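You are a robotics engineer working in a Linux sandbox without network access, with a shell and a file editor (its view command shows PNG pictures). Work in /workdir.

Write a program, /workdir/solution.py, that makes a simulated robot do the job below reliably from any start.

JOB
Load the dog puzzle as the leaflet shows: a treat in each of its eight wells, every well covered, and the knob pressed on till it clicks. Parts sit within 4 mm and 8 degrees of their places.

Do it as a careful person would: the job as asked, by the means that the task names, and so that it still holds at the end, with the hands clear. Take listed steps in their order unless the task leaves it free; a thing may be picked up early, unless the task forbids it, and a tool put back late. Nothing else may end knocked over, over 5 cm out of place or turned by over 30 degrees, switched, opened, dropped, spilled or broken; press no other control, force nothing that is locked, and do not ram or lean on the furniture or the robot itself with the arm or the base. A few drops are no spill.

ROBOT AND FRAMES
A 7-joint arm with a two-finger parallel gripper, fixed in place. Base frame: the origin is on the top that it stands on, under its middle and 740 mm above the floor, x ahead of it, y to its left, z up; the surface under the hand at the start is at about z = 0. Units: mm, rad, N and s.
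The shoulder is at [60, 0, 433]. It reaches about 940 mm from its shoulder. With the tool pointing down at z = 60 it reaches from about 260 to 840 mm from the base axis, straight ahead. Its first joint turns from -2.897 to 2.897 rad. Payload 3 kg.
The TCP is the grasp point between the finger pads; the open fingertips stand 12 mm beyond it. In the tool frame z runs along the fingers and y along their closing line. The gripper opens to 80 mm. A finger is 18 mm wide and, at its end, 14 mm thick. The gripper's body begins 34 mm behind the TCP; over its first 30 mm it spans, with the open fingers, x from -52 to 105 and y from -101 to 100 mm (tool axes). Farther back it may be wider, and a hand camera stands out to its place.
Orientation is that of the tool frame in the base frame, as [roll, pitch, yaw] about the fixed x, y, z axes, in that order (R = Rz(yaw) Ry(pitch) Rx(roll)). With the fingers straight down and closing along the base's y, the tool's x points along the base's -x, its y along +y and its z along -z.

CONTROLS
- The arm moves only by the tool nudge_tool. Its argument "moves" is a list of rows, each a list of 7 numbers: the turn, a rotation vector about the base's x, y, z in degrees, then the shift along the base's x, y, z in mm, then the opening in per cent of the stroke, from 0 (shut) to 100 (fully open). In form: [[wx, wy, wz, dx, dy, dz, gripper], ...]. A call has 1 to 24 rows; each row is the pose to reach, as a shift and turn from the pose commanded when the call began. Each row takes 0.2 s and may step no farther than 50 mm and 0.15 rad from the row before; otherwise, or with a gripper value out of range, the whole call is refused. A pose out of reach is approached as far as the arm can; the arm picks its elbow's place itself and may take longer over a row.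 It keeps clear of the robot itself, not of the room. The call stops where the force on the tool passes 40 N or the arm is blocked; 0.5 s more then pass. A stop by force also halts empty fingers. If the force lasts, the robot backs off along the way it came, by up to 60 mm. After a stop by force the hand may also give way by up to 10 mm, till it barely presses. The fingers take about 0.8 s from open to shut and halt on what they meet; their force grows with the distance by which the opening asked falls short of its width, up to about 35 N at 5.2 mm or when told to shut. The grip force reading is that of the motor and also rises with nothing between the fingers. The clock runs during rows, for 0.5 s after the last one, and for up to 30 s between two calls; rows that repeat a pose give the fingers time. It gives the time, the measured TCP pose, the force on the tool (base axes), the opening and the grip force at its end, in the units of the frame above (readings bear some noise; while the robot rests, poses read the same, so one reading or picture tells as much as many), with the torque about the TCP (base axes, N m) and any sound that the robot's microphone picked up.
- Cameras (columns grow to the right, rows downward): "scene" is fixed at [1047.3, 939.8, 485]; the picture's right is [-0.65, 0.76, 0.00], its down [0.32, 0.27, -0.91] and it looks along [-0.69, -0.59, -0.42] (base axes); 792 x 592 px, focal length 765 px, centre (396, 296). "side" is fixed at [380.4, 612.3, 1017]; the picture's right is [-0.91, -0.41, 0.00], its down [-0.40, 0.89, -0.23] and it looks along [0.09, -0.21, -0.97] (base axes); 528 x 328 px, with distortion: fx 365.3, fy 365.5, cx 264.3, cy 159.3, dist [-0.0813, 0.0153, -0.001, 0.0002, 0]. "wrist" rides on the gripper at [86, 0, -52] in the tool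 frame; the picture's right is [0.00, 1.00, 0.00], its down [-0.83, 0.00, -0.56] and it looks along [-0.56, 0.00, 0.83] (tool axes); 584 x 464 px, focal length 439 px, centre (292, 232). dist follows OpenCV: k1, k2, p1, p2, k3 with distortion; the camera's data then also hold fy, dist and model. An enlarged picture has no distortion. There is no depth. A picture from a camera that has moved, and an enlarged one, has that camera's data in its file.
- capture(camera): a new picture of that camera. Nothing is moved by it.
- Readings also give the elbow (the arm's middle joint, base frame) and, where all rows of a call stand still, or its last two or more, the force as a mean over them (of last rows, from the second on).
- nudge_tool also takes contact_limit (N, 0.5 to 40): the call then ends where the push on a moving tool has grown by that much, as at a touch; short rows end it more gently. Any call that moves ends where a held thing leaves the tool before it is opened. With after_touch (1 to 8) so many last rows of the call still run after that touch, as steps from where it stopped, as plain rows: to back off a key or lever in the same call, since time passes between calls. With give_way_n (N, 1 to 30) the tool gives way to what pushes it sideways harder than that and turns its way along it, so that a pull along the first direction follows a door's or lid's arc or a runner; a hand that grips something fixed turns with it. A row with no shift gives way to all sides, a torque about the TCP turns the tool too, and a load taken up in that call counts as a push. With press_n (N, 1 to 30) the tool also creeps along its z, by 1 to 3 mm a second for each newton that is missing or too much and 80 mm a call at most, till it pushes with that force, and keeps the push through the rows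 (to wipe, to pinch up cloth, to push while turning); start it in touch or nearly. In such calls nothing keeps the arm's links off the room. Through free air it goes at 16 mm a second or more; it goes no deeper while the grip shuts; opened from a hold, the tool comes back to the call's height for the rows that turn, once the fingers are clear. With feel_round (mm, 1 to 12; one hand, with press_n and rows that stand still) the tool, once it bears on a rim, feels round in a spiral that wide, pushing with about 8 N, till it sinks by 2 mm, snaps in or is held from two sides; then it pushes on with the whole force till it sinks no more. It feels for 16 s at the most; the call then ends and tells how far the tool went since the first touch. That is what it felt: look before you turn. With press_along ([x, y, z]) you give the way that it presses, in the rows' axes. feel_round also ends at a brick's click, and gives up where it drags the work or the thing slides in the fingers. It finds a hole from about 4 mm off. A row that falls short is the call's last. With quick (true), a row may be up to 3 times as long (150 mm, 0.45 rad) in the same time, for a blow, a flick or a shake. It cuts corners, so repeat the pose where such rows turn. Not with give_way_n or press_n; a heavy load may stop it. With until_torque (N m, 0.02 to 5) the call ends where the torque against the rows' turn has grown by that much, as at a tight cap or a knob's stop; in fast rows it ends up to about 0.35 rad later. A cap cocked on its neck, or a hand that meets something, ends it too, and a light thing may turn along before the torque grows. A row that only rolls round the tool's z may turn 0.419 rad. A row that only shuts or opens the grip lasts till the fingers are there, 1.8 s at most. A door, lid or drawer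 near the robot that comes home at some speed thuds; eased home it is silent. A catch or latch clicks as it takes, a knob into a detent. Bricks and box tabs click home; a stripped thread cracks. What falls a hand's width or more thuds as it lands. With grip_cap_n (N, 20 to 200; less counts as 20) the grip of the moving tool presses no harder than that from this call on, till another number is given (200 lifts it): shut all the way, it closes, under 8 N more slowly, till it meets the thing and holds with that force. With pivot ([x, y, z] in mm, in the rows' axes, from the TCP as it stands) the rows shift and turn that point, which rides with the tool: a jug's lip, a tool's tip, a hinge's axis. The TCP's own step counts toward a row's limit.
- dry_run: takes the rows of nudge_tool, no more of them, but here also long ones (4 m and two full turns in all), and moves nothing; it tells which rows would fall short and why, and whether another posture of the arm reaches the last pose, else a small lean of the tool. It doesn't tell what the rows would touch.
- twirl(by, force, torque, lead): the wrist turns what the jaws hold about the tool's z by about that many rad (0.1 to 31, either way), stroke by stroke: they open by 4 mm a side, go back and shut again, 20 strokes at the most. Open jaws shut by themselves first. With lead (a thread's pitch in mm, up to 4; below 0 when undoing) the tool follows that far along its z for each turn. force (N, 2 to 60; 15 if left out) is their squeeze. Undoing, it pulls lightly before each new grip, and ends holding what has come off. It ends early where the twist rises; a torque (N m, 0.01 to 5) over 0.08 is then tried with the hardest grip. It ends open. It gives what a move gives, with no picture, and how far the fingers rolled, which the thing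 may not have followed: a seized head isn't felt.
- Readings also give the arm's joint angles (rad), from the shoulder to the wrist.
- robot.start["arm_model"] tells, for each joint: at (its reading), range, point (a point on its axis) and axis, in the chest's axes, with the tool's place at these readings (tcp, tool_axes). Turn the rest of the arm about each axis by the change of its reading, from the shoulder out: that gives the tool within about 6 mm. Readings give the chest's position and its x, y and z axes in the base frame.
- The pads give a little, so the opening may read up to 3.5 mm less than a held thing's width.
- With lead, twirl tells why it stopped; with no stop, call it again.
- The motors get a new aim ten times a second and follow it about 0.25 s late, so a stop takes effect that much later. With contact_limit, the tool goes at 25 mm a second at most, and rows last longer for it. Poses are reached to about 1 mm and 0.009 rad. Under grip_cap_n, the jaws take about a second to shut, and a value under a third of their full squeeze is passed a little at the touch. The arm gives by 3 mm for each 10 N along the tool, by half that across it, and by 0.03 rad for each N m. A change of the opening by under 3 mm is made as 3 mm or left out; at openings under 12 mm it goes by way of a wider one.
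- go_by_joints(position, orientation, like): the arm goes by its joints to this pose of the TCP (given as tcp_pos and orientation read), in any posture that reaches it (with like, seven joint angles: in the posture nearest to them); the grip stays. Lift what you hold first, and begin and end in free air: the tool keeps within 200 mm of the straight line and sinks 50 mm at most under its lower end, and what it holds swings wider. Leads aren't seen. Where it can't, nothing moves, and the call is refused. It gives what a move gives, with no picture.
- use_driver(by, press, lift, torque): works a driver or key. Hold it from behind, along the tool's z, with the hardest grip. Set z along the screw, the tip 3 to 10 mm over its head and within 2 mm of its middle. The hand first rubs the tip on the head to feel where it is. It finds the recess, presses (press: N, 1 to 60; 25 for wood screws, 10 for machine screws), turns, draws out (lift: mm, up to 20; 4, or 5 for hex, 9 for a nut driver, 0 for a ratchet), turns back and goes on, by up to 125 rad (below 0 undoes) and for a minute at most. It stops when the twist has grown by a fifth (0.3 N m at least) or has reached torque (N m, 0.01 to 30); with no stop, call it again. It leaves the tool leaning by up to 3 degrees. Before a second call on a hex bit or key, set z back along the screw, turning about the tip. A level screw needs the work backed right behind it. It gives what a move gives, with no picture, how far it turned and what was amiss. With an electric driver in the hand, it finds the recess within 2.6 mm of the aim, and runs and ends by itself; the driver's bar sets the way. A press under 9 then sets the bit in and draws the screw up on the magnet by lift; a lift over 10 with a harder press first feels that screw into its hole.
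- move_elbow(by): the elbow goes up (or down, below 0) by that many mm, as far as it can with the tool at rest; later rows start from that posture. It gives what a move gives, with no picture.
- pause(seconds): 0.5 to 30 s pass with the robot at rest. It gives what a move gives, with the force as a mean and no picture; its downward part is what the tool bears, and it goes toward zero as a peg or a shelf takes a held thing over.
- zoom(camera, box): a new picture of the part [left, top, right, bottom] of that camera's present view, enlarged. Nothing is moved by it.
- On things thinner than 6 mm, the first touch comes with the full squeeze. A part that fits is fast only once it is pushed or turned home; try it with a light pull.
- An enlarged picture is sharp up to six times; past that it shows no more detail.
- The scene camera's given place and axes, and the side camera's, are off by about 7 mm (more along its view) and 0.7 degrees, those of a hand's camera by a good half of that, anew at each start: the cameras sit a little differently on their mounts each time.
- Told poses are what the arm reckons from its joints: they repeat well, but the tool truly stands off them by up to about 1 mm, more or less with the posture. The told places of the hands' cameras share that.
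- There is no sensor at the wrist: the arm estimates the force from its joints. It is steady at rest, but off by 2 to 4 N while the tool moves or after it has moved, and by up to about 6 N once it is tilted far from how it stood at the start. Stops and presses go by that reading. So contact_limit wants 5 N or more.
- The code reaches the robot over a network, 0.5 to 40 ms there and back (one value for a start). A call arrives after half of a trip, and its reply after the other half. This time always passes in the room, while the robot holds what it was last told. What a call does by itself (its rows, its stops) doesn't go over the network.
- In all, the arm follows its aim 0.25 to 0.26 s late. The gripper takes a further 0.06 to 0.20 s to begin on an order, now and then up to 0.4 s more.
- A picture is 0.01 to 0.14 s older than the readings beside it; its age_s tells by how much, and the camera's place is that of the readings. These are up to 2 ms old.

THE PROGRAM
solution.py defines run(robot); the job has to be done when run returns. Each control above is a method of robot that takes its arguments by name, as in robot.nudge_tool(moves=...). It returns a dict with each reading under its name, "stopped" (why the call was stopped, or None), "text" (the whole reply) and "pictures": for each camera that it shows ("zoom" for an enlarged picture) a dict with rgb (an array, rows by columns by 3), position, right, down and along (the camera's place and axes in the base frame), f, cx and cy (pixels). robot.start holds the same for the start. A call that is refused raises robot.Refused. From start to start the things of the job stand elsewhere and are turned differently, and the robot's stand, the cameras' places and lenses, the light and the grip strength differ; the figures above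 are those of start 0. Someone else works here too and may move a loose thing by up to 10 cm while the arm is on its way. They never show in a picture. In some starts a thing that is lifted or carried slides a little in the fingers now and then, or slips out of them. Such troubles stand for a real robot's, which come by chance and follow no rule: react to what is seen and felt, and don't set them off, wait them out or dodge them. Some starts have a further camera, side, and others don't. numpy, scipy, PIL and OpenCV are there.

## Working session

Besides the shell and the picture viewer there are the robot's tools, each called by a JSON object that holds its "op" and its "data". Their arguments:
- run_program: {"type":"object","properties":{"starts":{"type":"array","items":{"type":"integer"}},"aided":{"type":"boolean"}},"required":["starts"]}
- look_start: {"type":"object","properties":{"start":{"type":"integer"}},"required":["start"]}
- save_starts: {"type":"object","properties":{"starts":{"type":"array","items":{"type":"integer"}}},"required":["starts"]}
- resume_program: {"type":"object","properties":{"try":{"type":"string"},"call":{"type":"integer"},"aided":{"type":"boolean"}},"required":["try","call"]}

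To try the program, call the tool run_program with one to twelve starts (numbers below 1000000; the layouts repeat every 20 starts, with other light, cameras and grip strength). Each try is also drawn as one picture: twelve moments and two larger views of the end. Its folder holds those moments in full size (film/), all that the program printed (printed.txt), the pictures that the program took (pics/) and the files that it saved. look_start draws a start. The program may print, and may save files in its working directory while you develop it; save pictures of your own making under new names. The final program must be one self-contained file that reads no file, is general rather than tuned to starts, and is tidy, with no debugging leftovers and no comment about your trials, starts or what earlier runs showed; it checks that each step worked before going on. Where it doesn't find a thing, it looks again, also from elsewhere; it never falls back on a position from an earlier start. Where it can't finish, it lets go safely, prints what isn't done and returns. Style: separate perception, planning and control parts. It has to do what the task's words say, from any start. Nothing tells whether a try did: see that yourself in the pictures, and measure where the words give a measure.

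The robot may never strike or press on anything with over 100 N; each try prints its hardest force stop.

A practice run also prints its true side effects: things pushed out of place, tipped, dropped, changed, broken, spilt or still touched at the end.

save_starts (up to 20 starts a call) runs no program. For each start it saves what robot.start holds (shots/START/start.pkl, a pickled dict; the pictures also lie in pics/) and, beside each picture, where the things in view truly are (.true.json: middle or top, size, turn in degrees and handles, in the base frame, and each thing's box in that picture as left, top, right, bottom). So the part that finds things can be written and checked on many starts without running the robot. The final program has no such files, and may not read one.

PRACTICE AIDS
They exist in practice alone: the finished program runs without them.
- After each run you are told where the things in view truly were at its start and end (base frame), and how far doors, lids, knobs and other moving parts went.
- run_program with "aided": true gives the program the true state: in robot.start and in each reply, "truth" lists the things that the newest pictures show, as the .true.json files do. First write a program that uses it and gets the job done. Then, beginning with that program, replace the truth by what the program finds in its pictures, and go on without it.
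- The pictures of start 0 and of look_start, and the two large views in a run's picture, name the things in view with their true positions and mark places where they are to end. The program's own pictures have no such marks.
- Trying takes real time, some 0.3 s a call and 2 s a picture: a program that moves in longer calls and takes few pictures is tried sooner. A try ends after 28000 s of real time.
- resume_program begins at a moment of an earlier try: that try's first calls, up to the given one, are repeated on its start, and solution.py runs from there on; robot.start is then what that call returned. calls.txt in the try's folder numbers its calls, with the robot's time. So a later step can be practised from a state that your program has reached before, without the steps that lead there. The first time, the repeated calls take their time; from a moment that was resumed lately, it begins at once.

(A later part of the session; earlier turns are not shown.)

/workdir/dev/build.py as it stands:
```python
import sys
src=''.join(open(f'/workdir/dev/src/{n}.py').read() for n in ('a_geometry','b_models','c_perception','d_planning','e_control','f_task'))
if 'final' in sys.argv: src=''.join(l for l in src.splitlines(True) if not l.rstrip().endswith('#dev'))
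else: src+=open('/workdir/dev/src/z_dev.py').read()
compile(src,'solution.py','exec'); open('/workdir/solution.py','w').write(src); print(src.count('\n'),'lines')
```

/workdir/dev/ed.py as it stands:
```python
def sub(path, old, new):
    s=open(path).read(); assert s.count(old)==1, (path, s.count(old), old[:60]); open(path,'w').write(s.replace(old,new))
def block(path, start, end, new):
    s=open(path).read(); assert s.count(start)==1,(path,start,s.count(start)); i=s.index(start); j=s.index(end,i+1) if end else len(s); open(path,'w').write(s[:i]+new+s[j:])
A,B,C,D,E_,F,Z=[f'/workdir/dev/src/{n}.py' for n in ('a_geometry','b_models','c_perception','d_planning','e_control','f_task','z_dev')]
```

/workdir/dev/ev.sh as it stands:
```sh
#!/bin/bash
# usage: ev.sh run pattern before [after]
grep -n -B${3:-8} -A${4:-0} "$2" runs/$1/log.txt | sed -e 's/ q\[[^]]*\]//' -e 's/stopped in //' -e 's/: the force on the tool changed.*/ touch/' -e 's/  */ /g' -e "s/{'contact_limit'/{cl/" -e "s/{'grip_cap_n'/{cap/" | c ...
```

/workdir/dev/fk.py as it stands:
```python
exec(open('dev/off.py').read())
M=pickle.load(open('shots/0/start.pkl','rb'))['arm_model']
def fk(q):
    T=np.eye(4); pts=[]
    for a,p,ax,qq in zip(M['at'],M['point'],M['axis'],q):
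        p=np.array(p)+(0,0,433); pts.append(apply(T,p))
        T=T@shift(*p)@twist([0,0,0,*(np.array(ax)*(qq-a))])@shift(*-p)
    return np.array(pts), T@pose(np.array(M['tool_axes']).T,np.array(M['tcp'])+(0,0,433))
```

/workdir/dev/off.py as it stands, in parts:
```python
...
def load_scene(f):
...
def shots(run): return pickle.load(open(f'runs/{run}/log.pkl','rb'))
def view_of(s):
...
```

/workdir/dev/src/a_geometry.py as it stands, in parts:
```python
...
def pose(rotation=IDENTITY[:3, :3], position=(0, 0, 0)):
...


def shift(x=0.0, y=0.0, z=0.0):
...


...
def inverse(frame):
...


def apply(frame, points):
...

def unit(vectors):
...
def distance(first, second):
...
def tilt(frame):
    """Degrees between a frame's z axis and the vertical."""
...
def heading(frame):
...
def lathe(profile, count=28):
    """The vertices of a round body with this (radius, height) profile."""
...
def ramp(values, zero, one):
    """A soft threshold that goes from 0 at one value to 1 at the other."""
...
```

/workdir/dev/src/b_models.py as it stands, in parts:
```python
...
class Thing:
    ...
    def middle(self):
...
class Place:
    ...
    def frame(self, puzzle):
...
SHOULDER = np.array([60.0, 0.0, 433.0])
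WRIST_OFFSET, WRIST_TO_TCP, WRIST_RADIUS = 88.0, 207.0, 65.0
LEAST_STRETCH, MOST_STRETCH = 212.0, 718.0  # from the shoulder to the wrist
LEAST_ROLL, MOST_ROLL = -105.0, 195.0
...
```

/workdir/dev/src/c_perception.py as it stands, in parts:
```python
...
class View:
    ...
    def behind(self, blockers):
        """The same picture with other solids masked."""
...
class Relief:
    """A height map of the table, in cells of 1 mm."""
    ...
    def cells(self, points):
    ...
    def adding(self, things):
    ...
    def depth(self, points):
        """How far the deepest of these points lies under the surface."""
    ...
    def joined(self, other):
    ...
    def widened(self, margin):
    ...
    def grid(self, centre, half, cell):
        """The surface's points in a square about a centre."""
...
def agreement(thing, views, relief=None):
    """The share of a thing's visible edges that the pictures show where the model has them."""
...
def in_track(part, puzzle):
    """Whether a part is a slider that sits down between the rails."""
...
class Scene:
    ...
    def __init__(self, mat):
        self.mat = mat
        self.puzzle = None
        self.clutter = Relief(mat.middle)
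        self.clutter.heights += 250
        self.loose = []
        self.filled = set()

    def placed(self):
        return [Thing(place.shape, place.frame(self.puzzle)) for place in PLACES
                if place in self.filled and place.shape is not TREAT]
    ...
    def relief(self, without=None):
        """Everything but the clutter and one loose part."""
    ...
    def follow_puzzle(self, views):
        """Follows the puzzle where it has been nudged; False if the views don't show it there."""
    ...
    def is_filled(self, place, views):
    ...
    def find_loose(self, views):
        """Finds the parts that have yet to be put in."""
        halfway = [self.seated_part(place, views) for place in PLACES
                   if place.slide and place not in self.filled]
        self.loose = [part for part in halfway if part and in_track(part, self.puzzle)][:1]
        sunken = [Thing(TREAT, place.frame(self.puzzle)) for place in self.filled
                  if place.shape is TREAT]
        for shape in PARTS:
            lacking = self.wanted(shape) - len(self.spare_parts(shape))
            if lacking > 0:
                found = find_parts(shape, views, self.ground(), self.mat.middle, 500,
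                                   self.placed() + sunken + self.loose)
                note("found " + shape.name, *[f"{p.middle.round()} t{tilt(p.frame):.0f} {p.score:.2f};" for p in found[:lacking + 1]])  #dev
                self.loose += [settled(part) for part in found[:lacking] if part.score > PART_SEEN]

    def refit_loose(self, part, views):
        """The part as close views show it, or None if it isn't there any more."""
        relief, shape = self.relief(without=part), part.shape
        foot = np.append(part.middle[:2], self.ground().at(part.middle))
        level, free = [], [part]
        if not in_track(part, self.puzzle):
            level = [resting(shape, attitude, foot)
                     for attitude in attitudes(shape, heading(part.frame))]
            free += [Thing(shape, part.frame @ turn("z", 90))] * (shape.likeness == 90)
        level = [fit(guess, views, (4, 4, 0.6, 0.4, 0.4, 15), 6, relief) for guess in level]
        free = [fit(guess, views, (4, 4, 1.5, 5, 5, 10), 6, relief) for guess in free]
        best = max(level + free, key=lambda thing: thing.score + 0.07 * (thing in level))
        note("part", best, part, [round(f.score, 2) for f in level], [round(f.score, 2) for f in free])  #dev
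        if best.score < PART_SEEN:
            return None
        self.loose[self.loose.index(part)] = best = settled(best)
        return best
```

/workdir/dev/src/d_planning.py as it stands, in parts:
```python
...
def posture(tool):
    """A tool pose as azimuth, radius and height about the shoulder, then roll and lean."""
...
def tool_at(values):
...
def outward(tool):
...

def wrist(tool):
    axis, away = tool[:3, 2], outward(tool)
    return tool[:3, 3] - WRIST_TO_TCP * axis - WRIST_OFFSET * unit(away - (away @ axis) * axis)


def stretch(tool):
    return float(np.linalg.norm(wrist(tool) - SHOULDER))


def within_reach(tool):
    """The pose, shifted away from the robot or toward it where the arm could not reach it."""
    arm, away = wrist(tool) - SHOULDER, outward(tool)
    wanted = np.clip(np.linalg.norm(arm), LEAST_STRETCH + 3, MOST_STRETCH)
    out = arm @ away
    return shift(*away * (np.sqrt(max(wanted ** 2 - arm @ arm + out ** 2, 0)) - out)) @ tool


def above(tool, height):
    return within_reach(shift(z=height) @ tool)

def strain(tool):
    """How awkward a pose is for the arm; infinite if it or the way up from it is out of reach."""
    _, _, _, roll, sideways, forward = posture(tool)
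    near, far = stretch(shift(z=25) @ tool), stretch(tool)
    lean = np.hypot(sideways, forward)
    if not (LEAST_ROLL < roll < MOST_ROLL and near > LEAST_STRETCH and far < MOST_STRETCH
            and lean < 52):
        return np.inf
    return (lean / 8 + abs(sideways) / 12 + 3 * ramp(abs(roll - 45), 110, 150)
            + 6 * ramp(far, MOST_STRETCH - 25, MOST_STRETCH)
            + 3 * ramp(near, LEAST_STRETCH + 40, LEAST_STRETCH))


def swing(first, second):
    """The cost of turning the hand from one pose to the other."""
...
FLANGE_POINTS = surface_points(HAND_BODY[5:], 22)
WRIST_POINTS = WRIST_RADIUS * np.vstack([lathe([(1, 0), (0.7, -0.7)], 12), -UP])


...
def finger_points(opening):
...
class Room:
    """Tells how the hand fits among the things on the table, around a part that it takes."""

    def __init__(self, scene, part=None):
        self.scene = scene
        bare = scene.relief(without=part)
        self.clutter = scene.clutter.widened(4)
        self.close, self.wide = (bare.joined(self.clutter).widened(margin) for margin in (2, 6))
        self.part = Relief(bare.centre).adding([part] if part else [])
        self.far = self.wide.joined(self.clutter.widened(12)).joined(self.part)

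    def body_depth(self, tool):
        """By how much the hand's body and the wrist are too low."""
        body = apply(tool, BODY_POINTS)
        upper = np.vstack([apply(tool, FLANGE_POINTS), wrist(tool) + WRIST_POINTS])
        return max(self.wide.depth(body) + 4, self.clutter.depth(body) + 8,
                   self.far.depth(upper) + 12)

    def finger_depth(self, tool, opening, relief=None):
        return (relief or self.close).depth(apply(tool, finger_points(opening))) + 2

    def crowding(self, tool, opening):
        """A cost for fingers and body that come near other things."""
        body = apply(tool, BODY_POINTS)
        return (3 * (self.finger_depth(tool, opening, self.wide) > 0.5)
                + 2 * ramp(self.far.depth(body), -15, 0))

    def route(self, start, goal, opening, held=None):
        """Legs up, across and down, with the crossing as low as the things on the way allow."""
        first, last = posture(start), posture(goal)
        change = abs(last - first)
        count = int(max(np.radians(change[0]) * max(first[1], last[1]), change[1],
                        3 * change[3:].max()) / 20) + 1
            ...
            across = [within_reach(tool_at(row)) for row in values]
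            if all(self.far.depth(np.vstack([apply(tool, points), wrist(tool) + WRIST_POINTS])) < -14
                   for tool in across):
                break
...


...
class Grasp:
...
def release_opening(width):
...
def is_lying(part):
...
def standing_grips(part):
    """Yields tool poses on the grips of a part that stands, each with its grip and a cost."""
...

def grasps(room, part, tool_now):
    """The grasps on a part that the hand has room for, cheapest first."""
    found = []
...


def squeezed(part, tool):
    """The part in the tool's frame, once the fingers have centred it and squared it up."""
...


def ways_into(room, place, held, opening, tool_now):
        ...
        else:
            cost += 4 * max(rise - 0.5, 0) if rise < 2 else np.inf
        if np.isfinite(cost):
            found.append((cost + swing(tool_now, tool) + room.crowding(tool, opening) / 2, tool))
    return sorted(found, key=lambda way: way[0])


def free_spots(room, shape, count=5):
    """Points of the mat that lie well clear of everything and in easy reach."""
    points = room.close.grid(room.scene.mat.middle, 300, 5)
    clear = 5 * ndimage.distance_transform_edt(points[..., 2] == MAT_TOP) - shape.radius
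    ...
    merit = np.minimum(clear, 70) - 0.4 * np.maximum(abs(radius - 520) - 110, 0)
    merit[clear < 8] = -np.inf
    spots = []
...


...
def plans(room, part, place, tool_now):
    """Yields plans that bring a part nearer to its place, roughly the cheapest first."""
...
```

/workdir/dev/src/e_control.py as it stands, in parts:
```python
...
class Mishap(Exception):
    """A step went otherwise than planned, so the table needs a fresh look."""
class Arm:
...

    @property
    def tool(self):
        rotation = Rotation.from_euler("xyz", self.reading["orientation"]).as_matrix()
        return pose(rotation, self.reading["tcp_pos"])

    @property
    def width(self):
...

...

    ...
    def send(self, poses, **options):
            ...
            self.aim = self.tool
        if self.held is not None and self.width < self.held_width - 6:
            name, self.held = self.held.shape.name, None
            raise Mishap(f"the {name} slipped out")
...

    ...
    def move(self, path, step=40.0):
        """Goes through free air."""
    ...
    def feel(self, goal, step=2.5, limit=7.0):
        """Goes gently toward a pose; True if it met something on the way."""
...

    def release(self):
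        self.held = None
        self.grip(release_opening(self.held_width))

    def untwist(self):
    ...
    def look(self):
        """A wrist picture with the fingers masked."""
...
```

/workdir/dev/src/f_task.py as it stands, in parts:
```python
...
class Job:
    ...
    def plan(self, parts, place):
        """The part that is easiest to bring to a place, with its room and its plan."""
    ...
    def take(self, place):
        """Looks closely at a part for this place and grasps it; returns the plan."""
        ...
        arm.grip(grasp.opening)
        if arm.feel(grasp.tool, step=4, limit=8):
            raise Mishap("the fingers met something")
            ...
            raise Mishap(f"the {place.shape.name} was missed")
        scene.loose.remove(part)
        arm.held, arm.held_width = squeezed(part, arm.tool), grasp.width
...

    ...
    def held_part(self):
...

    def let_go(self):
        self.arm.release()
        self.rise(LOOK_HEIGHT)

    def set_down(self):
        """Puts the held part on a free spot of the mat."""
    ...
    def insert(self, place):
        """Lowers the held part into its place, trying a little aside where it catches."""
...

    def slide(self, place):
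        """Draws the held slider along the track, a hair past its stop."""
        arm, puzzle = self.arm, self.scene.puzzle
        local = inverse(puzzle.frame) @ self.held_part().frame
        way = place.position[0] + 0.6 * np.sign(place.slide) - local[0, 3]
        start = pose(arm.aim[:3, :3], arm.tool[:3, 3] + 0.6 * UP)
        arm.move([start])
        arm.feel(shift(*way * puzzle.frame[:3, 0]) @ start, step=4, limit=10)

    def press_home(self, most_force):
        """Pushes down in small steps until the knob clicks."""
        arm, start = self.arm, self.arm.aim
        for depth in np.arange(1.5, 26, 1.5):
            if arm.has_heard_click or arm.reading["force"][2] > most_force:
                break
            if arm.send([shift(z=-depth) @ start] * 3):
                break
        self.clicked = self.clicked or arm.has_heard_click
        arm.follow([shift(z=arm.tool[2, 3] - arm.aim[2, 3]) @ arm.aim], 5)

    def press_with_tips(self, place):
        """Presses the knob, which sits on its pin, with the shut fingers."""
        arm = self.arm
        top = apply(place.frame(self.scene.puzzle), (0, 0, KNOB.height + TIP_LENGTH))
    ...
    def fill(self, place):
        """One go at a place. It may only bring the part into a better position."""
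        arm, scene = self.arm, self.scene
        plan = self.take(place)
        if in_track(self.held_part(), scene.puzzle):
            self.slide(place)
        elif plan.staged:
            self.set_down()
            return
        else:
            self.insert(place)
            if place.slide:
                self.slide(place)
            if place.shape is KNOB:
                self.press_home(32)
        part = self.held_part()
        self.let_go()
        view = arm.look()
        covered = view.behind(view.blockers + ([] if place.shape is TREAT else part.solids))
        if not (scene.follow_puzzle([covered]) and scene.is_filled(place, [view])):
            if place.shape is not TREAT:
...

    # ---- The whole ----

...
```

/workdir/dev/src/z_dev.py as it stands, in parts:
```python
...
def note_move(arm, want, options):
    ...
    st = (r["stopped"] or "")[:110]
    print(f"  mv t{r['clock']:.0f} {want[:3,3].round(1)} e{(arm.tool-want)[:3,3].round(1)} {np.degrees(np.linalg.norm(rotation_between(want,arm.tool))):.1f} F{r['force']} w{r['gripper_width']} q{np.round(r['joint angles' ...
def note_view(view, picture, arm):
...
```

View /workdir/runs/013_start52/film.png

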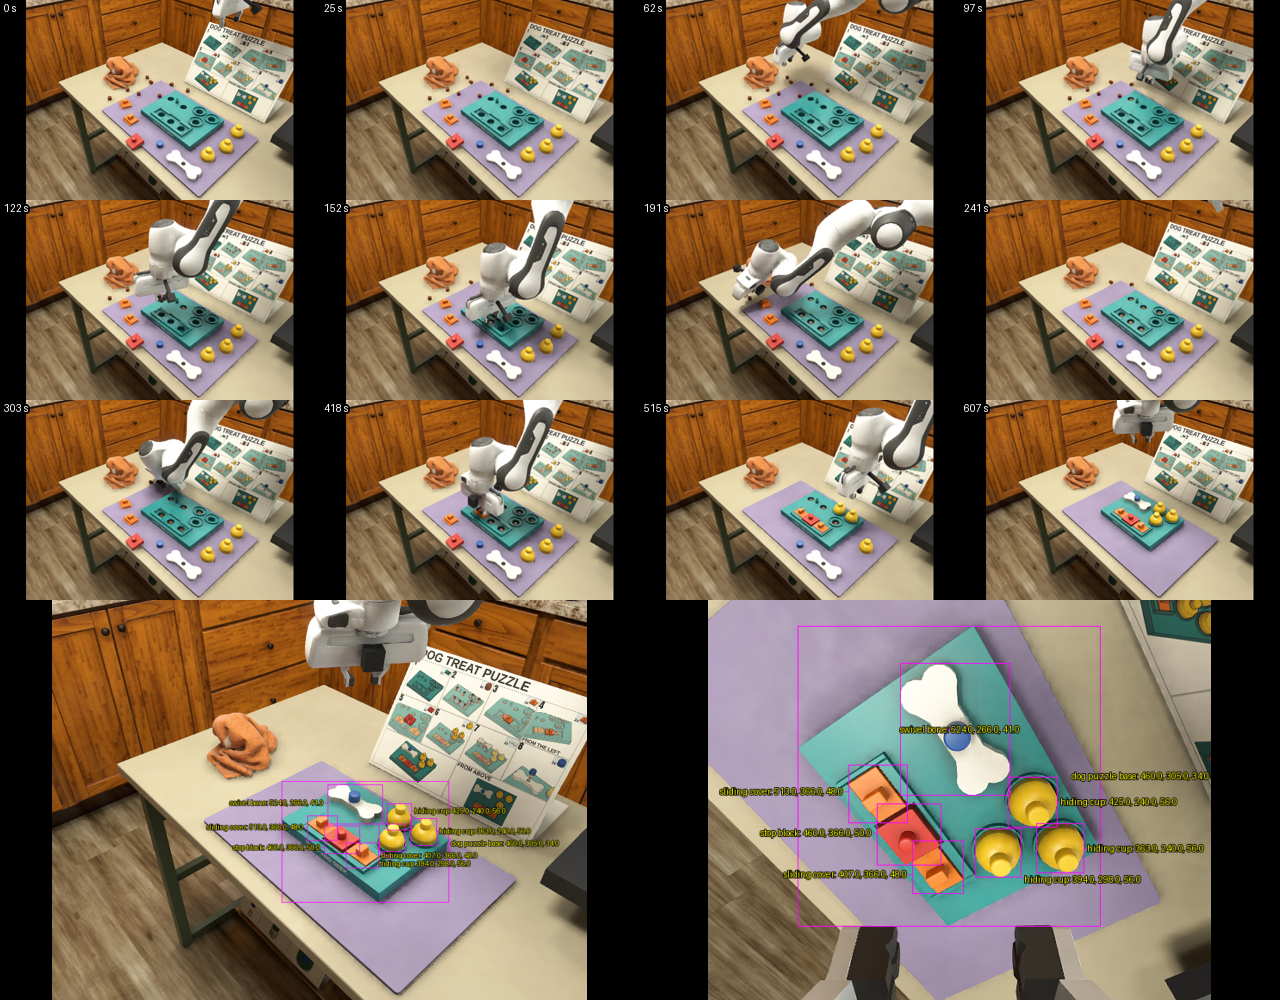

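```bash
cd /workdir && ls runs/013_start51; python3 - <<'E'
exec(open('dev/fk.py').read())
sc=load_scene('runs/013_start51/scene2.pkl'); print(sc.puzzle.middle, heading(sc.puzzle.frame)); print([(p.shape.name,p.middle.round(),round(tilt(p.frame))) for p in sc.loose])
part=[p for p in sc.loose if p.shape is TREAT][0]
room=Room(sc,part)
rows=[]
for tool,grip,cost in standing_grips(part):
    s=strain(tool)
    if np.isinf(s): continue
    body=apply(tool,BODY_POINTS); upper=np.vstack([apply(tool,FLANGE_POINTS),wrist(tool)+WRIST_POINTS])
    rows.append((round(room.body_depth(tool),1),posture(tool)[3:].round(),round(room.finger_depth(tool,26.6),1),round(room.wide.depth(body)+4),round(room.clutter.depth(body)+8),round(room.far.depth(upper)+12)))
for r in sorted(rows,key=lambda r:max(r[0],r[2]-3))[:12]: print(r)
h=np.maximum(sc.relief().heights,sc.clutter.heights)
c=sc.clutter.cells(part.middle)
im=cv2.applyColorMap((np.clip(h/120,0,1)*255).astype(np.uint8),cv2.COLORMAP_TURBO)
im=im[c[1]-200:c[1]+200,c[0]-200:c[0]+200][::-1]
S=shots('013_start51')
cv2.imwrite('dev/img/a.png',np.hstack([cv2.resize(im,(464,464)),view_of(S[2]).smooth[...,::-1].astype(np.uint8)]))
print(sc.clutter.heights[c[1]-100:c[1]+101:10,c[0]-40:c[0]+121:10][::-1].astype(int))
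E
```

```text
calls.txt
film
film.png
log.pkl
log.txt
pics
printed.txt
scene1.pkl
scene1.png
scene2.pkl
scene2.png
scene3.pkl
scene3.png
scene4.pkl
scene4.png
scene5.pkl
scene5.png
scene6.pkl
scene6.png
scene7.pkl
scene7.png
scene8.pkl
scene8.png
scene9.pkl
scene9.png
solution.py
[408.8 254.8  34.1] -179.91140412694813
[('cup', array([174., 146.,  32.]), 0), ('cup', array([228., 226.,  31.]), 0), ('cup', array([204., 322.,  31.]), 2), ('stop block', array([422., 469.,  22.]), 12), ('slider', array([539., 408.,  22.]), 0), ('slider', array([697., 333.,  17.]), 10), ('bone', array([204., 412.,  16.]), 0), ('knob', array([344., 423.,  17.]), 0), ('treat', array([774., 179.,   8.]), 0)]
(4.3, array([31.,  5., -9.]), 20.8, 2, 4, -53)
(16.9, array([46.,  0., -0.]), 21.0, 17, 15, -34)
(4.3, array([46.,  7., -7.]), 21.0, 2, 4, -53)
(-11.5, array([ 31.,  10., -17.]), 21.1, -13, -11, -81)
(-8.2, array([ 31.,  13., -22.]), 21.1, -12, -8, -77)
(-7.7, array([ 46.,  14., -14.]), 21.1, -8, -8, -74)
(-4.5, array([ 46.,  19., -18.]), 21.1, -5, -5, -79)
(20.7, array([31.,  0., -0.]), 21.7, 21, 15, -30)
(-4.2, array([ 16.,   7., -25.]), 33.5, -4, -8, -77)
(-2.1, array([ 16.,   6., -19.]), 34.9, -2, -8, -72)
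(20.2, array([16.,  0., -0.]), 35.3, 20, 20, -28)
(30.4, array([16., -3., 10.]), 36.3, 30, 29, -13)
[[  0   0  18  18  37  43  78  88  93  94 100 101  89  81   0   0   0]
 [  0   0  20  24  69  77  84  90  91  94  97  92  83  76   0   0   0]
 [  0   0  23  31  71  75  85  88  89  92  91  86  77  71   0   0   0]
 [  0   0  24  31  73  75  75  85  87  86  84  80  72  66   0   0   0]
 [  0   0  27  34  64  72  77  85  81  79  78  74  68  62   0   0   0]
 [  0   0   0  34  55  66  67  69  76  73  71  68  63  57   0   0   0]
 [  0   0   0  31  53  58  63  65  70  66  65  62  58  52   0   0   0]
 [  0   0   0   0  41  53  54  61  69  71  59  56  53  48   0   0   0]
 [  0   0   0   0  25  23  51  53  63  68  58  50  49  43   0   0   0]
 [  0   0   0   0   0  24  25  52  58  59  58  44  44  38   0   0   0]
 [  0   0   0   0   0  24  23  23  25  30  45  46  39  33   0   0   0]
 [  0   0   0   0   0   0  23  18  22  24  27  35  36  29   0   0   0]
 [  0   0   0   0   0   0  23  19  16  24  26  31  34  24   0   0   0]
 [  0   0   0   0   0   0   0  21  20  22  21  21  22  21   0   0   0]
 [  0   0   0   0   0   0   0  22  23  22  21  21  21  18   0   0   0]
 [  0   0   0   0   0   0   0   0  26  23  18  18  20   0   0   0   0]
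 [  0   0   0   0   0   0   0   0   0   0   0  20   0   0   0   0   0]
 [  0   0   0   0   0   0   0   0   0   0   0   0   0   0   0   0   0]
 [  0   0   0   0   0   0   0   0   0   0   0   0   0   0   0   0   0]
 [  0   0   0   0   0   0   0   0   0   0   0   0   0   0   0   0   0]
 [  0   0   0   0   0   0   0   0   0   0   0   0   0   0   0   0   0]]
```

View /workdir/dev/img/a.png

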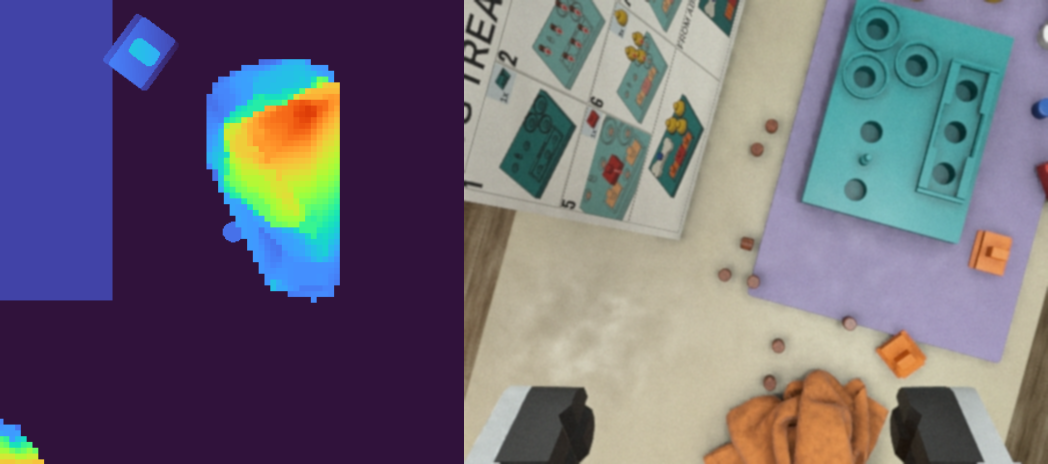

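```bash
cd /workdir && W=220 dev/ev.sh 013_start43 "MISHAP the cup has" 10 0; grep -n "found cup" runs/013_start43/log.txt | cut -c1-200;  W=220 dev/ev.sh 013_start40 "MISHAP the slider has" 8 0;  W=220 dev/ev.sh 013_start44 "MISHAP the fingers" 5 0 | head -20
```

```text
543-puzzle puzzle [461.2 205.8 34.3] h179.9 t0.1 sc 0.95 d[ 0.1 -0.1 0. ] r[-0. 0. 0.]
544-seated stop block stop block [459.2 265.1 54.8] h179.7 t3.4 sc 0.77 d[-2.1 -0.7 0.4] r[ 0.5 -3.3 -0.1]
545-plan cup 1 [251. 119. 30.] cost 2.8/5.5 [ 32. 226. 51. -2. 1. 20.] [ 21. 392. 78. -7. 2. 20.] 39
546- mv t508 [252.1 119.7 131.3] e[0.3 0.4 0. ] 0.3 F[0.5, 2.2, -0.7] w39.2 
547- view 96 (real 576)
548-part cup [251.2 120.6 30. ] h-0.3 t0.0 sc 0.93 d[ 0. 1.4 -0. ] r[-0. -0. -1.3] [0.93] [0.94]
549-plan cup 1 [251. 121. 30.] cost 2.6/5.3 [ 32. 227. 51. -2. 1. 20.] [ 21. 392. 78. -6. 2. 20.] 39
550- mv t510 [252.1 121.1 75.3] e[ 0. 0.7 -0.7] 0.3 F[0.2, 0.6, -0.5] w39.2 
551- view 97 (real 578)
552-part cup [251.2 120.6 30. ] h-0.2 t0.0 sc 0.44 d[-0. 0. -0.] r[-0. -0. 0.1] [0.44] [0.44]
553:MISHAP the cup has moved
43:found cup [251. 119.  30.] t2 0.94; [251. 199.  30.] t3 0.92; [260. 268.  30.] t2 0.90; [249. -75.  21.] t1 0.13;
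297:found cup [251. 120.  30.] t2 0.95; [251. 199.  30.] t2 0.90; [260. 268.  30.] t2 0.89; [249. -75.  21.] t1 0.13;
457:found cup [251. 119.  30.] t2 0.94; [251. 199.  30.] t2 0.90; [260. 268.  29.] t2 0.90; [249. -75.  21.] t0 0.13;
590:found cup [275. 100.  30.] t0 0.95; [252. 199.  30.] t2 0.91; [260. 268.  30.] t2 0.90; [249. -75.  21.] t1 0.13;
320-plan left slider [541. 508. 22.] cost 1.2/1.2 [ 47. 700. 33. 43. 0. -0.] [ 50. 544. 59. 40. -0. -0.] 32
321- mv t296 [541.5 507.6 113.4] e[ 0.1 -0.3 -0.7] 0.3 F[-0.9, -1.2, -0.3] w31.7 
322- view 54 (real 362)
323-part slider [540.2 509.4 20.6] h-0.1 t0.3 sc 0.82 d[-1.3 1.8 -1.3] r[-0.3 -0. 0.1] [0.82, 0.43] [0.85, 0.48]
324-plan left slider [540. 509. 21.] cost 0.0/0.1 [ 47. 700. 32. 43. 0. -0.] [ 50. 544. 59. 40. -0. -0.] 32
325- mv t298 [540.2 509.4 56.1] e[ 0. -0. -0.3] 0.2 F[0.3, -0.5, -0.8] w31.7 
326- view 55 (real 366)
327-part slider [540.2 509.5 20.6] h-0.1 t0.3 sc 0.39 d[-0. 0. -0.] r[-0.3 0. 0. ] [0.39, 0.13] [0.41, 0.16]
328:MISHAP the slider has moved
388-part slider [464.5 108.1 18. ] h157.5 t11.1 sc 0.86 d[-0.4 -0.5 -0.6] r[ 2.7 -1.6 -0.6] [0.44, 0.29] [0.86, 0.31]
389-plan right slider [464. 108. 18.] cost 3.3/8.6 [ 15. 419. 30. 53. -12. 13.] [ 42. 473. 60. 48. -21. 19.] 32
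390- mv t357 [464.9 107. 54.5] e[0.2 0.1 0.1] 0.1 F[0.8, -0.2, -0.9] w32.3 
391- mv t358 [464.9 107. 54.5] e[ 0.2 -0. 0.1] 0.1 F[0.9, -0.1, -0.8] w32.3 {cap: 200} 
392- mv t360 [464.9 107. 30.5] e[0.5 0.3 1.7] 0.1 F[0.7, -0.3, -1.1] w32.1 {cl: 8} STOP row 7 touch
393:MISHAP the fingers met something
--
441-part slider [464.9 108.4 18.7] h158.1 t8.3 sc 0.91 d[0.1 0.2 0.4] r[-1.3 0.2 0. ] [0.54, 0.33] [0.91, 0.37]
442-plan right slider [465. 108. 19.] cost 4.3/8.1 [ 15. 420. 31. 54. -8. 11.] [ 42. 472. 59. 48. -15. 13.] 32
443- mv t415 [465.5 107.6 55. ] e[0.2 0.8 0.4] 0.3 F[-0.1, -0.7, -1.5] w32.3 
444- mv t416 [465.6 107.8 55.1] e[0.2 0.2 0.2] 0.1 F[-0.1, -0.7, -1.4] w32.3 {cap: 200} 
445- mv t418 [465.5 107.6 31. ] e[-0.1 0.6 1. ] 0.2 F[0.6, -1.5, 0.6] w32.3 {cl: 8} STOP row 8 touch
446:MISHAP the fingers met something
--
518- mv t510 [464.9 106.5 60.5] e[ 0.3 -0.2 0.2] 0.2 F[-0.1, -1.2, -1.1] w32.3 
519-elbow [ 0.73 0.64 -0.35 2.4 0.1 0.39 -0.87] [ 0.59 0.61 -0.25 2.4 -0.09 0.39 -0.73] None [0.3 0.2 0.2]
520- mv t512 [464.9 106.5 54.5] e[0. 0. 0.4] 0.2 F[1.0, -1.5, -0.9] w32.3 
521- mv t513 [464.9 106.5 54.5] e[0. 0.1 0.4] 0.2 F[1.0, -1.6, -1.0] w32.3 {cap: 200} 
522- mv t515 [464.9 106.5 30.5] e[0. 0.8 1.8] 0.3 F[1.1, 0.1, 1.3] w32.3 {cl: 8} STOP row 8 touch
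523:MISHAP the fingers met something
```

```bash
cd /workdir && cp -r dev/src dev/src_v2 && python3 - <<'E'
exec(open('/workdir/dev/ed.py').read())
# ---- models
sub(B,'''WRIST_OFFSET, WRIST_TO_TCP, WRIST_RADIUS = 88.0, 207.0, 65.0
''','''UPPER_ARM, FOREARM, FOREARM_SKEW = 326.6, 392.8, 12.1
WRIST_OFFSET, WRIST_TO_TCP = 88.0, 207.0
WRIST_RADIUS, WRIST_SIDES = 60.0, (-55.0, 125.0)    # its housing stands out to the arm's left
LEAST_BEND = -29.0                          # of the hand against the forearm, in degrees
''')
# ---- planning
sub(D,'''def wrist(tool):
    axis, away = tool[:3, 2], outward(tool)
    return tool[:3, 3] - WRIST_TO_TCP * axis - WRIST_OFFSET * unit(away - (away @ axis) * axis)
''','''def wrist(tool):
    axis, away = tool[:3, 2], outward(tool)
    return tool[:3, 3] - WRIST_TO_TCP * axis - WRIST_OFFSET * unit(away - (away @ axis) * axis)


def forearm(tool):
    """The direction from the elbow to the wrist, with the elbow at its highest."""
    arm = wrist(tool) - SHOULDER
    span = np.linalg.norm(arm)
    cosine = np.clip((FOREARM ** 2 + span ** 2 - UPPER_ARM ** 2) / (2 * FOREARM * span), -1, 1)
    return cosine * unit(arm) - np.sqrt(1 - cosine ** 2) * unit(np.cross(arm, np.cross(UP, arm)))


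def bend(tool):
    """The angle by which the hand points lower than the forearm's axis."""
    arm, hand = (np.degrees(np.arctan2(way[2], way @ outward(tool)))
                 for way in (forearm(tool), tool[:3, 2]))
    return arm - FOREARM_SKEW - hand
''')
sub(D,'''    near, far = stretch(shift(z=25) @ tool), stretch(tool)
    lean = np.hypot(sideways, forward)
    if not (LEAST_ROLL < roll < MOST_ROLL and near > LEAST_STRETCH and far < MOST_STRETCH
            and lean < 52):
        return np.inf
''','''    near, far = stretch(shift(z=25) @ tool), stretch(tool)
    lean = np.hypot(sideways, forward)
    if not (LEAST_ROLL < roll < MOST_ROLL and near > LEAST_STRETCH and far < MOST_STRETCH
            and lean < 52 and bend(above(tool, LOOK_HEIGHT)) > LEAST_BEND):
        return np.inf
''')
sub(D,'''WRIST_POINTS = WRIST_RADIUS * np.vstack([lathe([(1, 0), (0.7, -0.7)], 12), -UP])
''','''WRIST_POINTS = lathe([(WRIST_RADIUS, side) for side in np.linspace(*WRIST_SIDES, 7)], 12)


def arm_points(tool):
    """Points on the wrist's housing and on the lower half of the forearm."""
    axis = tool[:3, 2]
    left = unit(np.cross(outward(tool), axis))
    housing = WRIST_POINTS @ np.array([axis, np.cross(left, axis), left]) + wrist(tool)
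    return np.vstack([housing - length * forearm(tool) for length in (0, 80, 160)])
''')
block(D,'''    def __init__(self, scene, part=None):
        self.scene = scene''','''    def route(''','''    def __init__(self, scene, part=None):
        self.scene = scene
        bare = scene.relief(without=part)
        self.clutter = scene.clutter.widened(4)
        self.close, self.wide = bare.widened(2), bare.joined(self.clutter).widened(6)
        self.part = Relief(bare.centre).adding([part] if part else [])
        self.far = self.wide.joined(self.clutter.widened(12)).joined(self.part)

    def body_depth(self, tool):
        """By how much the hand's body and the wrist are too low."""
        body = apply(tool, BODY_POINTS)
        upper = np.vstack([apply(tool, FLANGE_POINTS), arm_points(tool)])
        return max(self.wide.depth(body) + 4, self.clutter.depth(body) + 8,
                   self.far.depth(upper) + 12)

    def finger_depth(self, tool, opening):
        """By how much the fingers are too low. The clutter's rough outline may hide free nooks."""
        points = apply(tool, finger_points(opening))
        return max(self.close.depth(points) + 2, self.clutter.depth(points) - 30)

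    def crowding(self, tool, opening):
        """A cost for fingers and body that come near other things."""
        body, fingers = apply(tool, BODY_POINTS), apply(tool, finger_points(opening))
        brush = np.maximum(self.clutter.at(fingers) - fingers[:, 2], 0).mean()
        return (3 * (self.wide.depth(fingers) > -1.5) + 15 * np.sqrt(brush)
                + 2 * ramp(self.far.depth(body), -15, 0))

''')
sub(D,'''            if all(self.far.depth(np.vstack([apply(tool, points), wrist(tool) + WRIST_POINTS])) < -14
                   for tool in across):''','''            if all(self.far.depth(np.vstack([apply(tool, points), arm_points(tool)])) < -14
                   for tool in across):''')
block(D,'def grasps(room','def squeezed','''def closes_along_track(tool, puzzle):
    return abs(tool[:3, 1] @ puzzle.frame[:3, 0]) > 0.99


def has_failed(scene, tool):
    """How many grasps much like this one have gone wrong."""
    return sum(distance(tool, other) < 12 and abs(tool[:3, 1] @ other[:3, 1]) > 0.9
               and tool[:3, 2] @ other[:3, 2] > 0.98 for other in scene.failed_grasps)


def grasps(room, part, tool_now):
    """The grasps on a part that the hand has room for, cheapest first."""
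    found, puzzle = [], room.scene.puzzle
    to_slide = in_track(part, puzzle)
    for tool, grip, cost in (lying_grips if is_lying(part) else standing_grips)(part):
        cost += strain(tool) + 6 * has_failed(room.scene, tool)
        if np.isinf(cost) or to_slide and not closes_along_track(tool, puzzle):
            continue
        for gap in (9, 5):
            opening = grip.width + 2 * gap
            rise = max(0, room.finger_depth(tool, opening), room.finger_depth(tool, grip.width))
            raised = shift(z=rise) @ tool
            if (rise <= grip.spare and room.body_depth(raised) <= 0
                    and room.part.depth(apply(raised, BODY_POINTS)) < -2):
                cost += rise / 3 + (9 - gap) / 2 + room.crowding(raised, opening)
                found.append(Grasp(raised, grip.width, opening, cost + swing(tool_now, tool)))
                break
    return sorted(found, key=lambda grasp: grasp.cost)


''')
sub(D,'''            cost += 4 * max(rise - 0.5, 0) if rise < 2 else np.inf
''','''            cost += 4 * max(rise - 0.5, 0) if rise < 2 else np.inf
        if place.slide and not closes_along_track(tool, room.scene.puzzle):
            cost += 5                   # it has to be gripped anew for the slide
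''')
sub(D,'''    points = room.close.grid(room.scene.mat.middle, 300, 5)''','''    points = room.wide.grid(room.scene.mat.middle, 300, 5)''')
sub(D,'''    merit[clear < 8] = -np.inf''','''    merit[clear < 4] = -np.inf''')
# ---- perception
sub(C,'''        self.filled = set()

''','''        self.filled = set()
        self.failed_grasps = []

''')
sub(C,'''        if best.score < PART_SEEN:
            return None
        self.loose[''','''        if min(best.score, agreement(best, views[-1:], relief) + 0.25) < PART_SEEN:
            return None
        self.loose[''')
sub(C,'''        sunken = [Thing(TREAT, place.frame(self.puzzle)) for place in self.filled
                  if place.shape is TREAT]''','''        sunken = [Thing(TREAT, place.frame(self.puzzle) @ shift(z=-7)) for place in self.filled
                  if place.shape is TREAT]''')
E
grep -n "finger_depth\|WRIST_POINTS\|room.close" dev/src/*.py
```

```text
dev/src/d_planning.py:102:WRIST_POINTS = lathe([(WRIST_RADIUS, side) for side in np.linspace(*WRIST_SIDES, 7)], 12)
dev/src/d_planning.py:109:    housing = WRIST_POINTS @ np.array([axis, np.cross(left, axis), left]) + wrist(tool)
dev/src/d_planning.py:136:    def finger_depth(self, tool, opening):
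dev/src/d_planning.py:235:            rise = max(0, room.finger_depth(tool, opening), room.finger_depth(tool, grip.width))
dev/src/d_planning.py:263:        rise = max(max(room.finger_depth(stop, opening), room.body_depth(stop)) for stop in stops)
dev/src/d_planning.py:318:            rise = max(0, room.finger_depth(tools[index], opening))
```

```bash
cd /workdir && for r in 014 016; do echo == $r; tail -32 runs/${r}_start46/solution.py | cut -c1-220; done; tail -16 runs/014_start46/calls.txt | head -8; sed -n 40,80p runs/015_start46/printed.txt | head -10
```

```text
== 014
def run(robot):
    def g(w, n=3, **o):
        r = robot.nudge_tool(moves=[[0,0,0,0,0,0,w/0.8]]*n, **o)
        print(w, o, round(r["clock"],1), r["gripper_width"], r["gripper_force"], r["force"], r["stopped"], r.get("heard"))
    print(robot.start["tcp_pos"], robot.start["gripper_width"])
    for w in (19.5, 15.5, 15.5, 19.5, 15, 19.5, 14.5, 19.5, 14, 19.5, 13, 19.5):
        g(w, grip_cap_n=20)
    g(26)
== 016
import numpy as np
def run(robot):
    st = {"w": 34.6, "r": robot.start}
    def g(w, n=3, **o):
        st["w"] = w
        st["r"] = r = robot.nudge_tool(moves=[[0,0,0,0,0,0,w/0.8]]*n, **o)
        if w < 18: print(w, o, "->", r["gripper_width"], r["gripper_force"], (r["stopped"] or "")[17:45])
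    def mv(x=None, y=None, z=None, rz=0):
        p = np.array(st["r"]["tcp_pos"]); d = np.array([0 if v is None else v - p[i] for i, v in enumerate((x, y, z))])
        st["r"] = robot.nudge_tool(moves=[[0,0,rz*min(k,10)/10,*(d*min(k,10)/10).tolist(),st["w"]/0.8] for k in range(1,13)])
    def to(x, y, rz=0):
        g(28); mv(z=80); mv(x, y, rz=rz); mv(z=25.3); print("--", st["r"]["tcp_pos"])
    for k in range(5):
        g(34.6, grip_cap_n=200); g(14.5)
    for k in range(3):
        g(26, grip_cap_n=20); g(14.5, grip_cap_n=20)
    to(692.2, 196, 60)
    for k in range(4):
        g(19.5, grip_cap_n=200); g(15.5)
    to(699.2, 155.9)
    for k in range(4):
        g(19.5, grip_cap_n=20); g(15.5, grip_cap_n=20)
    to(692.2, 109)
    for w in (13, 12, 11, 10, 8):
        g(28, grip_cap_n=20); g(w)
    g(28)
106 140.2 s nudge_tool
107 141.3 s nudge_tool
108 143.2 s nudge_tool
109 144.8 s nudge_tool
110 146.0 s nudge_tool
111 147.1 s nudge_tool
112 148.2 s nudge_tool
113 149.5 s nudge_tool
```

```bash
cd /workdir && python3 - <<'E'
exec(open('/workdir/dev/ed.py').read())
sub(E_,'''    @property
    def has_heard_click(self):''','''    @property
    def is_squeezing(self):
        return self.reading["gripper_force"] > 1.2 and self.width > self.opening + 0.5

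    @property
    def has_heard_click(self):''')
sub(E_,'''        if self.held is not None and self.width < self.held_width - 6:
''','''        if self.held is not None and not self.is_squeezing:
''')
sub(E_,'''    def release(self):
        self.held = None
        self.grip(release_opening(self.held_width))
''','''    def clasp(self, width, soft):
        """Closes on a part of this width, lightly if it is soft; True if it is then held."""
        force, squeeze = (20, 2.5) if soft else (200, 6.5)
        self.grip(width + 3.5, force)
        self.grip(width - squeeze, force)
        return self.is_squeezing and -4 < self.width - width < 2.5

    def release(self, gap=RELEASE_GAP):
        self.held = None
        self.grip(self.held_width + 2 * gap)
''')
block(F,'''        if arm.feel(grasp.tool, step=4, limit=8):''','''        scene.loose.remove(part)''','''        scene.failed_grasps.append(grasp.tool)
        if arm.feel(grasp.tool, step=4, limit=8):
            if distance(arm.tool, grasp.tool) > 3:
                raise Mishap("the fingers met something")
            arm.move([pose(grasp.tool[:3, :3], arm.tool[:3, 3] + 0.7 * UP)])
        if not arm.clasp(grasp.width, soft=place.shape is TREAT):
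            arm.grip(grasp.opening)
            raise Mishap(f"the {place.shape.name} was missed")
        scene.failed_grasps.pop()
''')
block(F,'''    def slide(self, place):''','''    def press_home''','''    def slide(self, place):
        """Pushes the slider along the track with one finger, so that it is free to find its way.

        The puzzle slides on its mat under a few newtons, so a jam shows in the picture alone.
        """
        arm, scene, play = self.arm, self.scene, 2.0
        slider = self.held_part()
        way = place.position[0] - (inverse(scene.puzzle.frame) @ slider.frame)[0, 3]
        along = np.sign(place.slide) * scene.puzzle.frame[:3, 0]
        arm.release(gap=play)
        start = pose(arm.aim[:3, :3], arm.tool[:3, 3] + 0.6 * UP)
        arm.move([start])
        for length in (min(abs(way), 9), abs(way) + 0.5):
            before = scene.puzzle
            arm.move([shift(*(length + play) * along) @ start], 4)
            view, pushed = arm.look(), Thing(SLIDER, shift(*length * along) @ slider.frame)
            if (not scene.follow_puzzle([view.behind(view.blockers + pushed.solids)])
                    or distance(before.frame, scene.puzzle.frame) > 3):
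                arm.release()
                raise Mishap("the slider jammed")
        return pushed

''')
block(F,'''        plan = self.take(place)
        if in_track(self.held_part()''','''        view = arm.look()
        covered =''','''        plan = self.take(place)
        if not in_track(self.held_part(), scene.puzzle):
            if plan.staged:
                self.set_down()
                return
            self.insert(place)
        if place.shape is KNOB:
            self.press_home(32)
        part = self.held_part()
        if place.slide and not closes_along_track(arm.tool, scene.puzzle):
            self.let_go()
            scene.loose.append(part)
            return
        if place.slide:
            part = self.slide(place)
        self.let_go()
''')
sub(Z,"w{r['gripper_width']} q","w{r['gripper_width']}/{r['gripper_force']} q")
E
python3 dev/build.py && python3 - <<'E'
exec(open('dev/fk.py').read())
import time
for q in ([0.4,0.5,0,2.8,0,-0.58,0],[0.2,1.3,0,1.0,0,0.5,0],[1.2,-0.35,0,2.7,0,0.785,1.2]):
    pts,T=fk(q); print(round(bend(T),1), round(np.degrees(q[5]),1), wrist(T), pts[4], wrist(T)-FOREARM*forearm(T), pts[3])
sc=load_scene('runs/013_start51/scene2.pkl')
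part=[p for p in sc.loose if p.shape is TREAT][0]
room=Room(sc,part); t=time.time()
G=grasps(room,part,tool_at((30,500,200,0,0,0))); print(time.time()-t)
for g in G[:5]: print(round(g.cost,1),g.opening,posture(g.tool).round())
for p in itertools.islice(plans(room,part,PLACES[7],G[0].tool),3): print(p.cost,p.staged,posture(p.grasp.tool).round(),posture(p.release).round())
sc=load_scene('runs/013_start52/scene1.pkl'); room=Room(sc)
print(room.body_depth(tool_at((18,711,22,161,-13,-38))))
E
```

```text
1890 lines
-33.2 -33.2 [285.6  95.3 278.6] [285.5  95.3 278.6] [266.2  87.1 670.9] [266.2  87.2 670.8]
28.7 28.6 [714.7 132.6 243.7] [714.6 132.7 243.7] [380.1  64.8 438. ] [380.1  64.9 438.1]
45.0 45.0 [168.9 279.9 547. ] [168.8 279.9 547. ] [ 48.8 -28.8 758.1] [ 48.8 -28.8 758.1]
0.11110663414001465
26.7 34.6 [ 14. 736.  19.  31.  10. -17.]
27.4 34.6 [ 14. 735.  21.  16.   6. -19.]
27.4 34.6 [ 14. 735.  19.  31.  13. -22.]
28.1 34.6 [ 14. 736.  19.  46.  14. -14.]
28.7 34.6 [ 14. 735.  20.  16.   7. -25.]
33.83550624407444 False [ 14. 735.  21.  16.   6. -19.] [ 41. 374.  56.  34.  11. -16.]
33.93066151284425 False [ 14. 736.  19.  31.  10. -17.] [ 41. 374.  56.  34.  11. -16.]
34.12021250356636 False [ 14. 735.  21.  16.   6. -19.] [ 41. 374.  56. -26.  -9. -18.]
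25.837513629693447
```

```bash
cd /workdir && python3 - <<'E'
exec(open('/workdir/dev/ed.py').read())
sub(E_,'''    def release(self, gap=RELEASE_GAP):
        self.held = None
        self.grip(self.held_width + 2 * gap)
''','''    def release(self):
        self.held = None
        self.grip(release_opening(self.held_width))
''')
block(F,'''    def slide(self, place):''','''    def press_home''','''    def push_along(self, place, slider):
        """Pushes a slider with one open finger, so that it finds its own way under the rails' lips.

        The puzzle slides on its mat under a few newtons, so a jam can't be felt. The first push
        is therefore a short one. Returns the slider where it should then be.
        """
        arm, puzzle = self.arm, self.scene.puzzle
        along = np.sign(place.slide) * puzzle.frame[:3, 0]
        way = (place.frame(puzzle) - slider.frame)[:3, 3] @ along
        way = 9 if way > SLIDE - 5 else way + 0.6
        start = pose(arm.aim[:3, :3], arm.tool[:3, 3] + 0.6 * UP)
        play = (arm.width - arm.held_width) / 2
        arm.move([start] + [shift(*length * along) @ start for length in (way + play, way)], 4)
        return Thing(SLIDER, shift(*way * along) @ slider.frame)

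''')
block(F,'''        if place.shape is KNOB:
            self.press_home(32)''','''    # ---- The whole ----''','''        if place.shape is KNOB:
            self.press_home(32)
        part = self.held_part()
        arm.release()
        if place.slide and closes_along_track(arm.tool, scene.puzzle):
            part = self.push_along(place, part)
        self.rise(LOOK_HEIGHT)
        view = arm.look()
        covered = view.behind(view.blockers + ([] if place.shape is TREAT else part.solids))
        steady = scene.follow_puzzle([covered])
        if steady and scene.is_filled(place, [view]):
            scene.filled.add(place)
            return
        if place.shape is not TREAT:
            scene.loose.append(part)
        if not (steady and in_track(part, scene.puzzle)):
            raise Mishap(f"the {place.name} does not sit right")

''')
sub(F,'''    def let_go(self):
        self.arm.release()
        self.rise(LOOK_HEIGHT)

''','')
sub(F,'''        self.let_go()
        scene.loose.insert''','''        arm.release()
        self.rise(LOOK_HEIGHT)
        scene.loose.insert''')
sub(F,'''"""One go at a place. It may only bring the part into a better position."""''','''"""One go at a place. It may only bring the part a step nearer to it."""''')
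sub(D,'''                cost += rise / 3 + (9 - gap) / 2 + room.crowding(raised, opening)
                found.append(Grasp(raised, grip.width, opening, cost + swing(tool_now, tool)))
                break
''','''                crowding = room.crowding(raised, opening)
                extra = rise / 3 + (9 - gap) / 2 + crowding + swing(tool_now, tool)
                found.append(Grasp(raised, grip.width, opening, cost + extra))
                if crowding < 3:
                    break
''')
E
python3 dev/build.py; grep -n "let_go" dev/src/*.py
cat > dev/sum.py <<'E'
import sys,glob,re,os
for d in sorted(glob.glob(f'/workdir/runs/{sys.argv[1]}_*')):
    if not os.path.exists(d+'/log.txt'): continue
    L=open(d+'/log.txt').read().splitlines()
    t=[m for l in L for m in re.findall(r'mv t(\d+)',l)]
    print('==',os.path.basename(d),'t',t[-1] if t else 0,'staged',sum('put down' in l for l in L),'SLID',sum('SLID' in l for l in L),'|',open(d+'/printed.txt').read().strip().splitlines()[-1][:150])
    for i,l in enumerate(L):
        if 'MISHAP' in l or 'Traceback' in l or ('STOP' in l and 'changed by as much' not in l): print('   ',i+1,re.sub(r'.*STOP','STOP',l)[:130])
E
```

```text
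1882 lines
```

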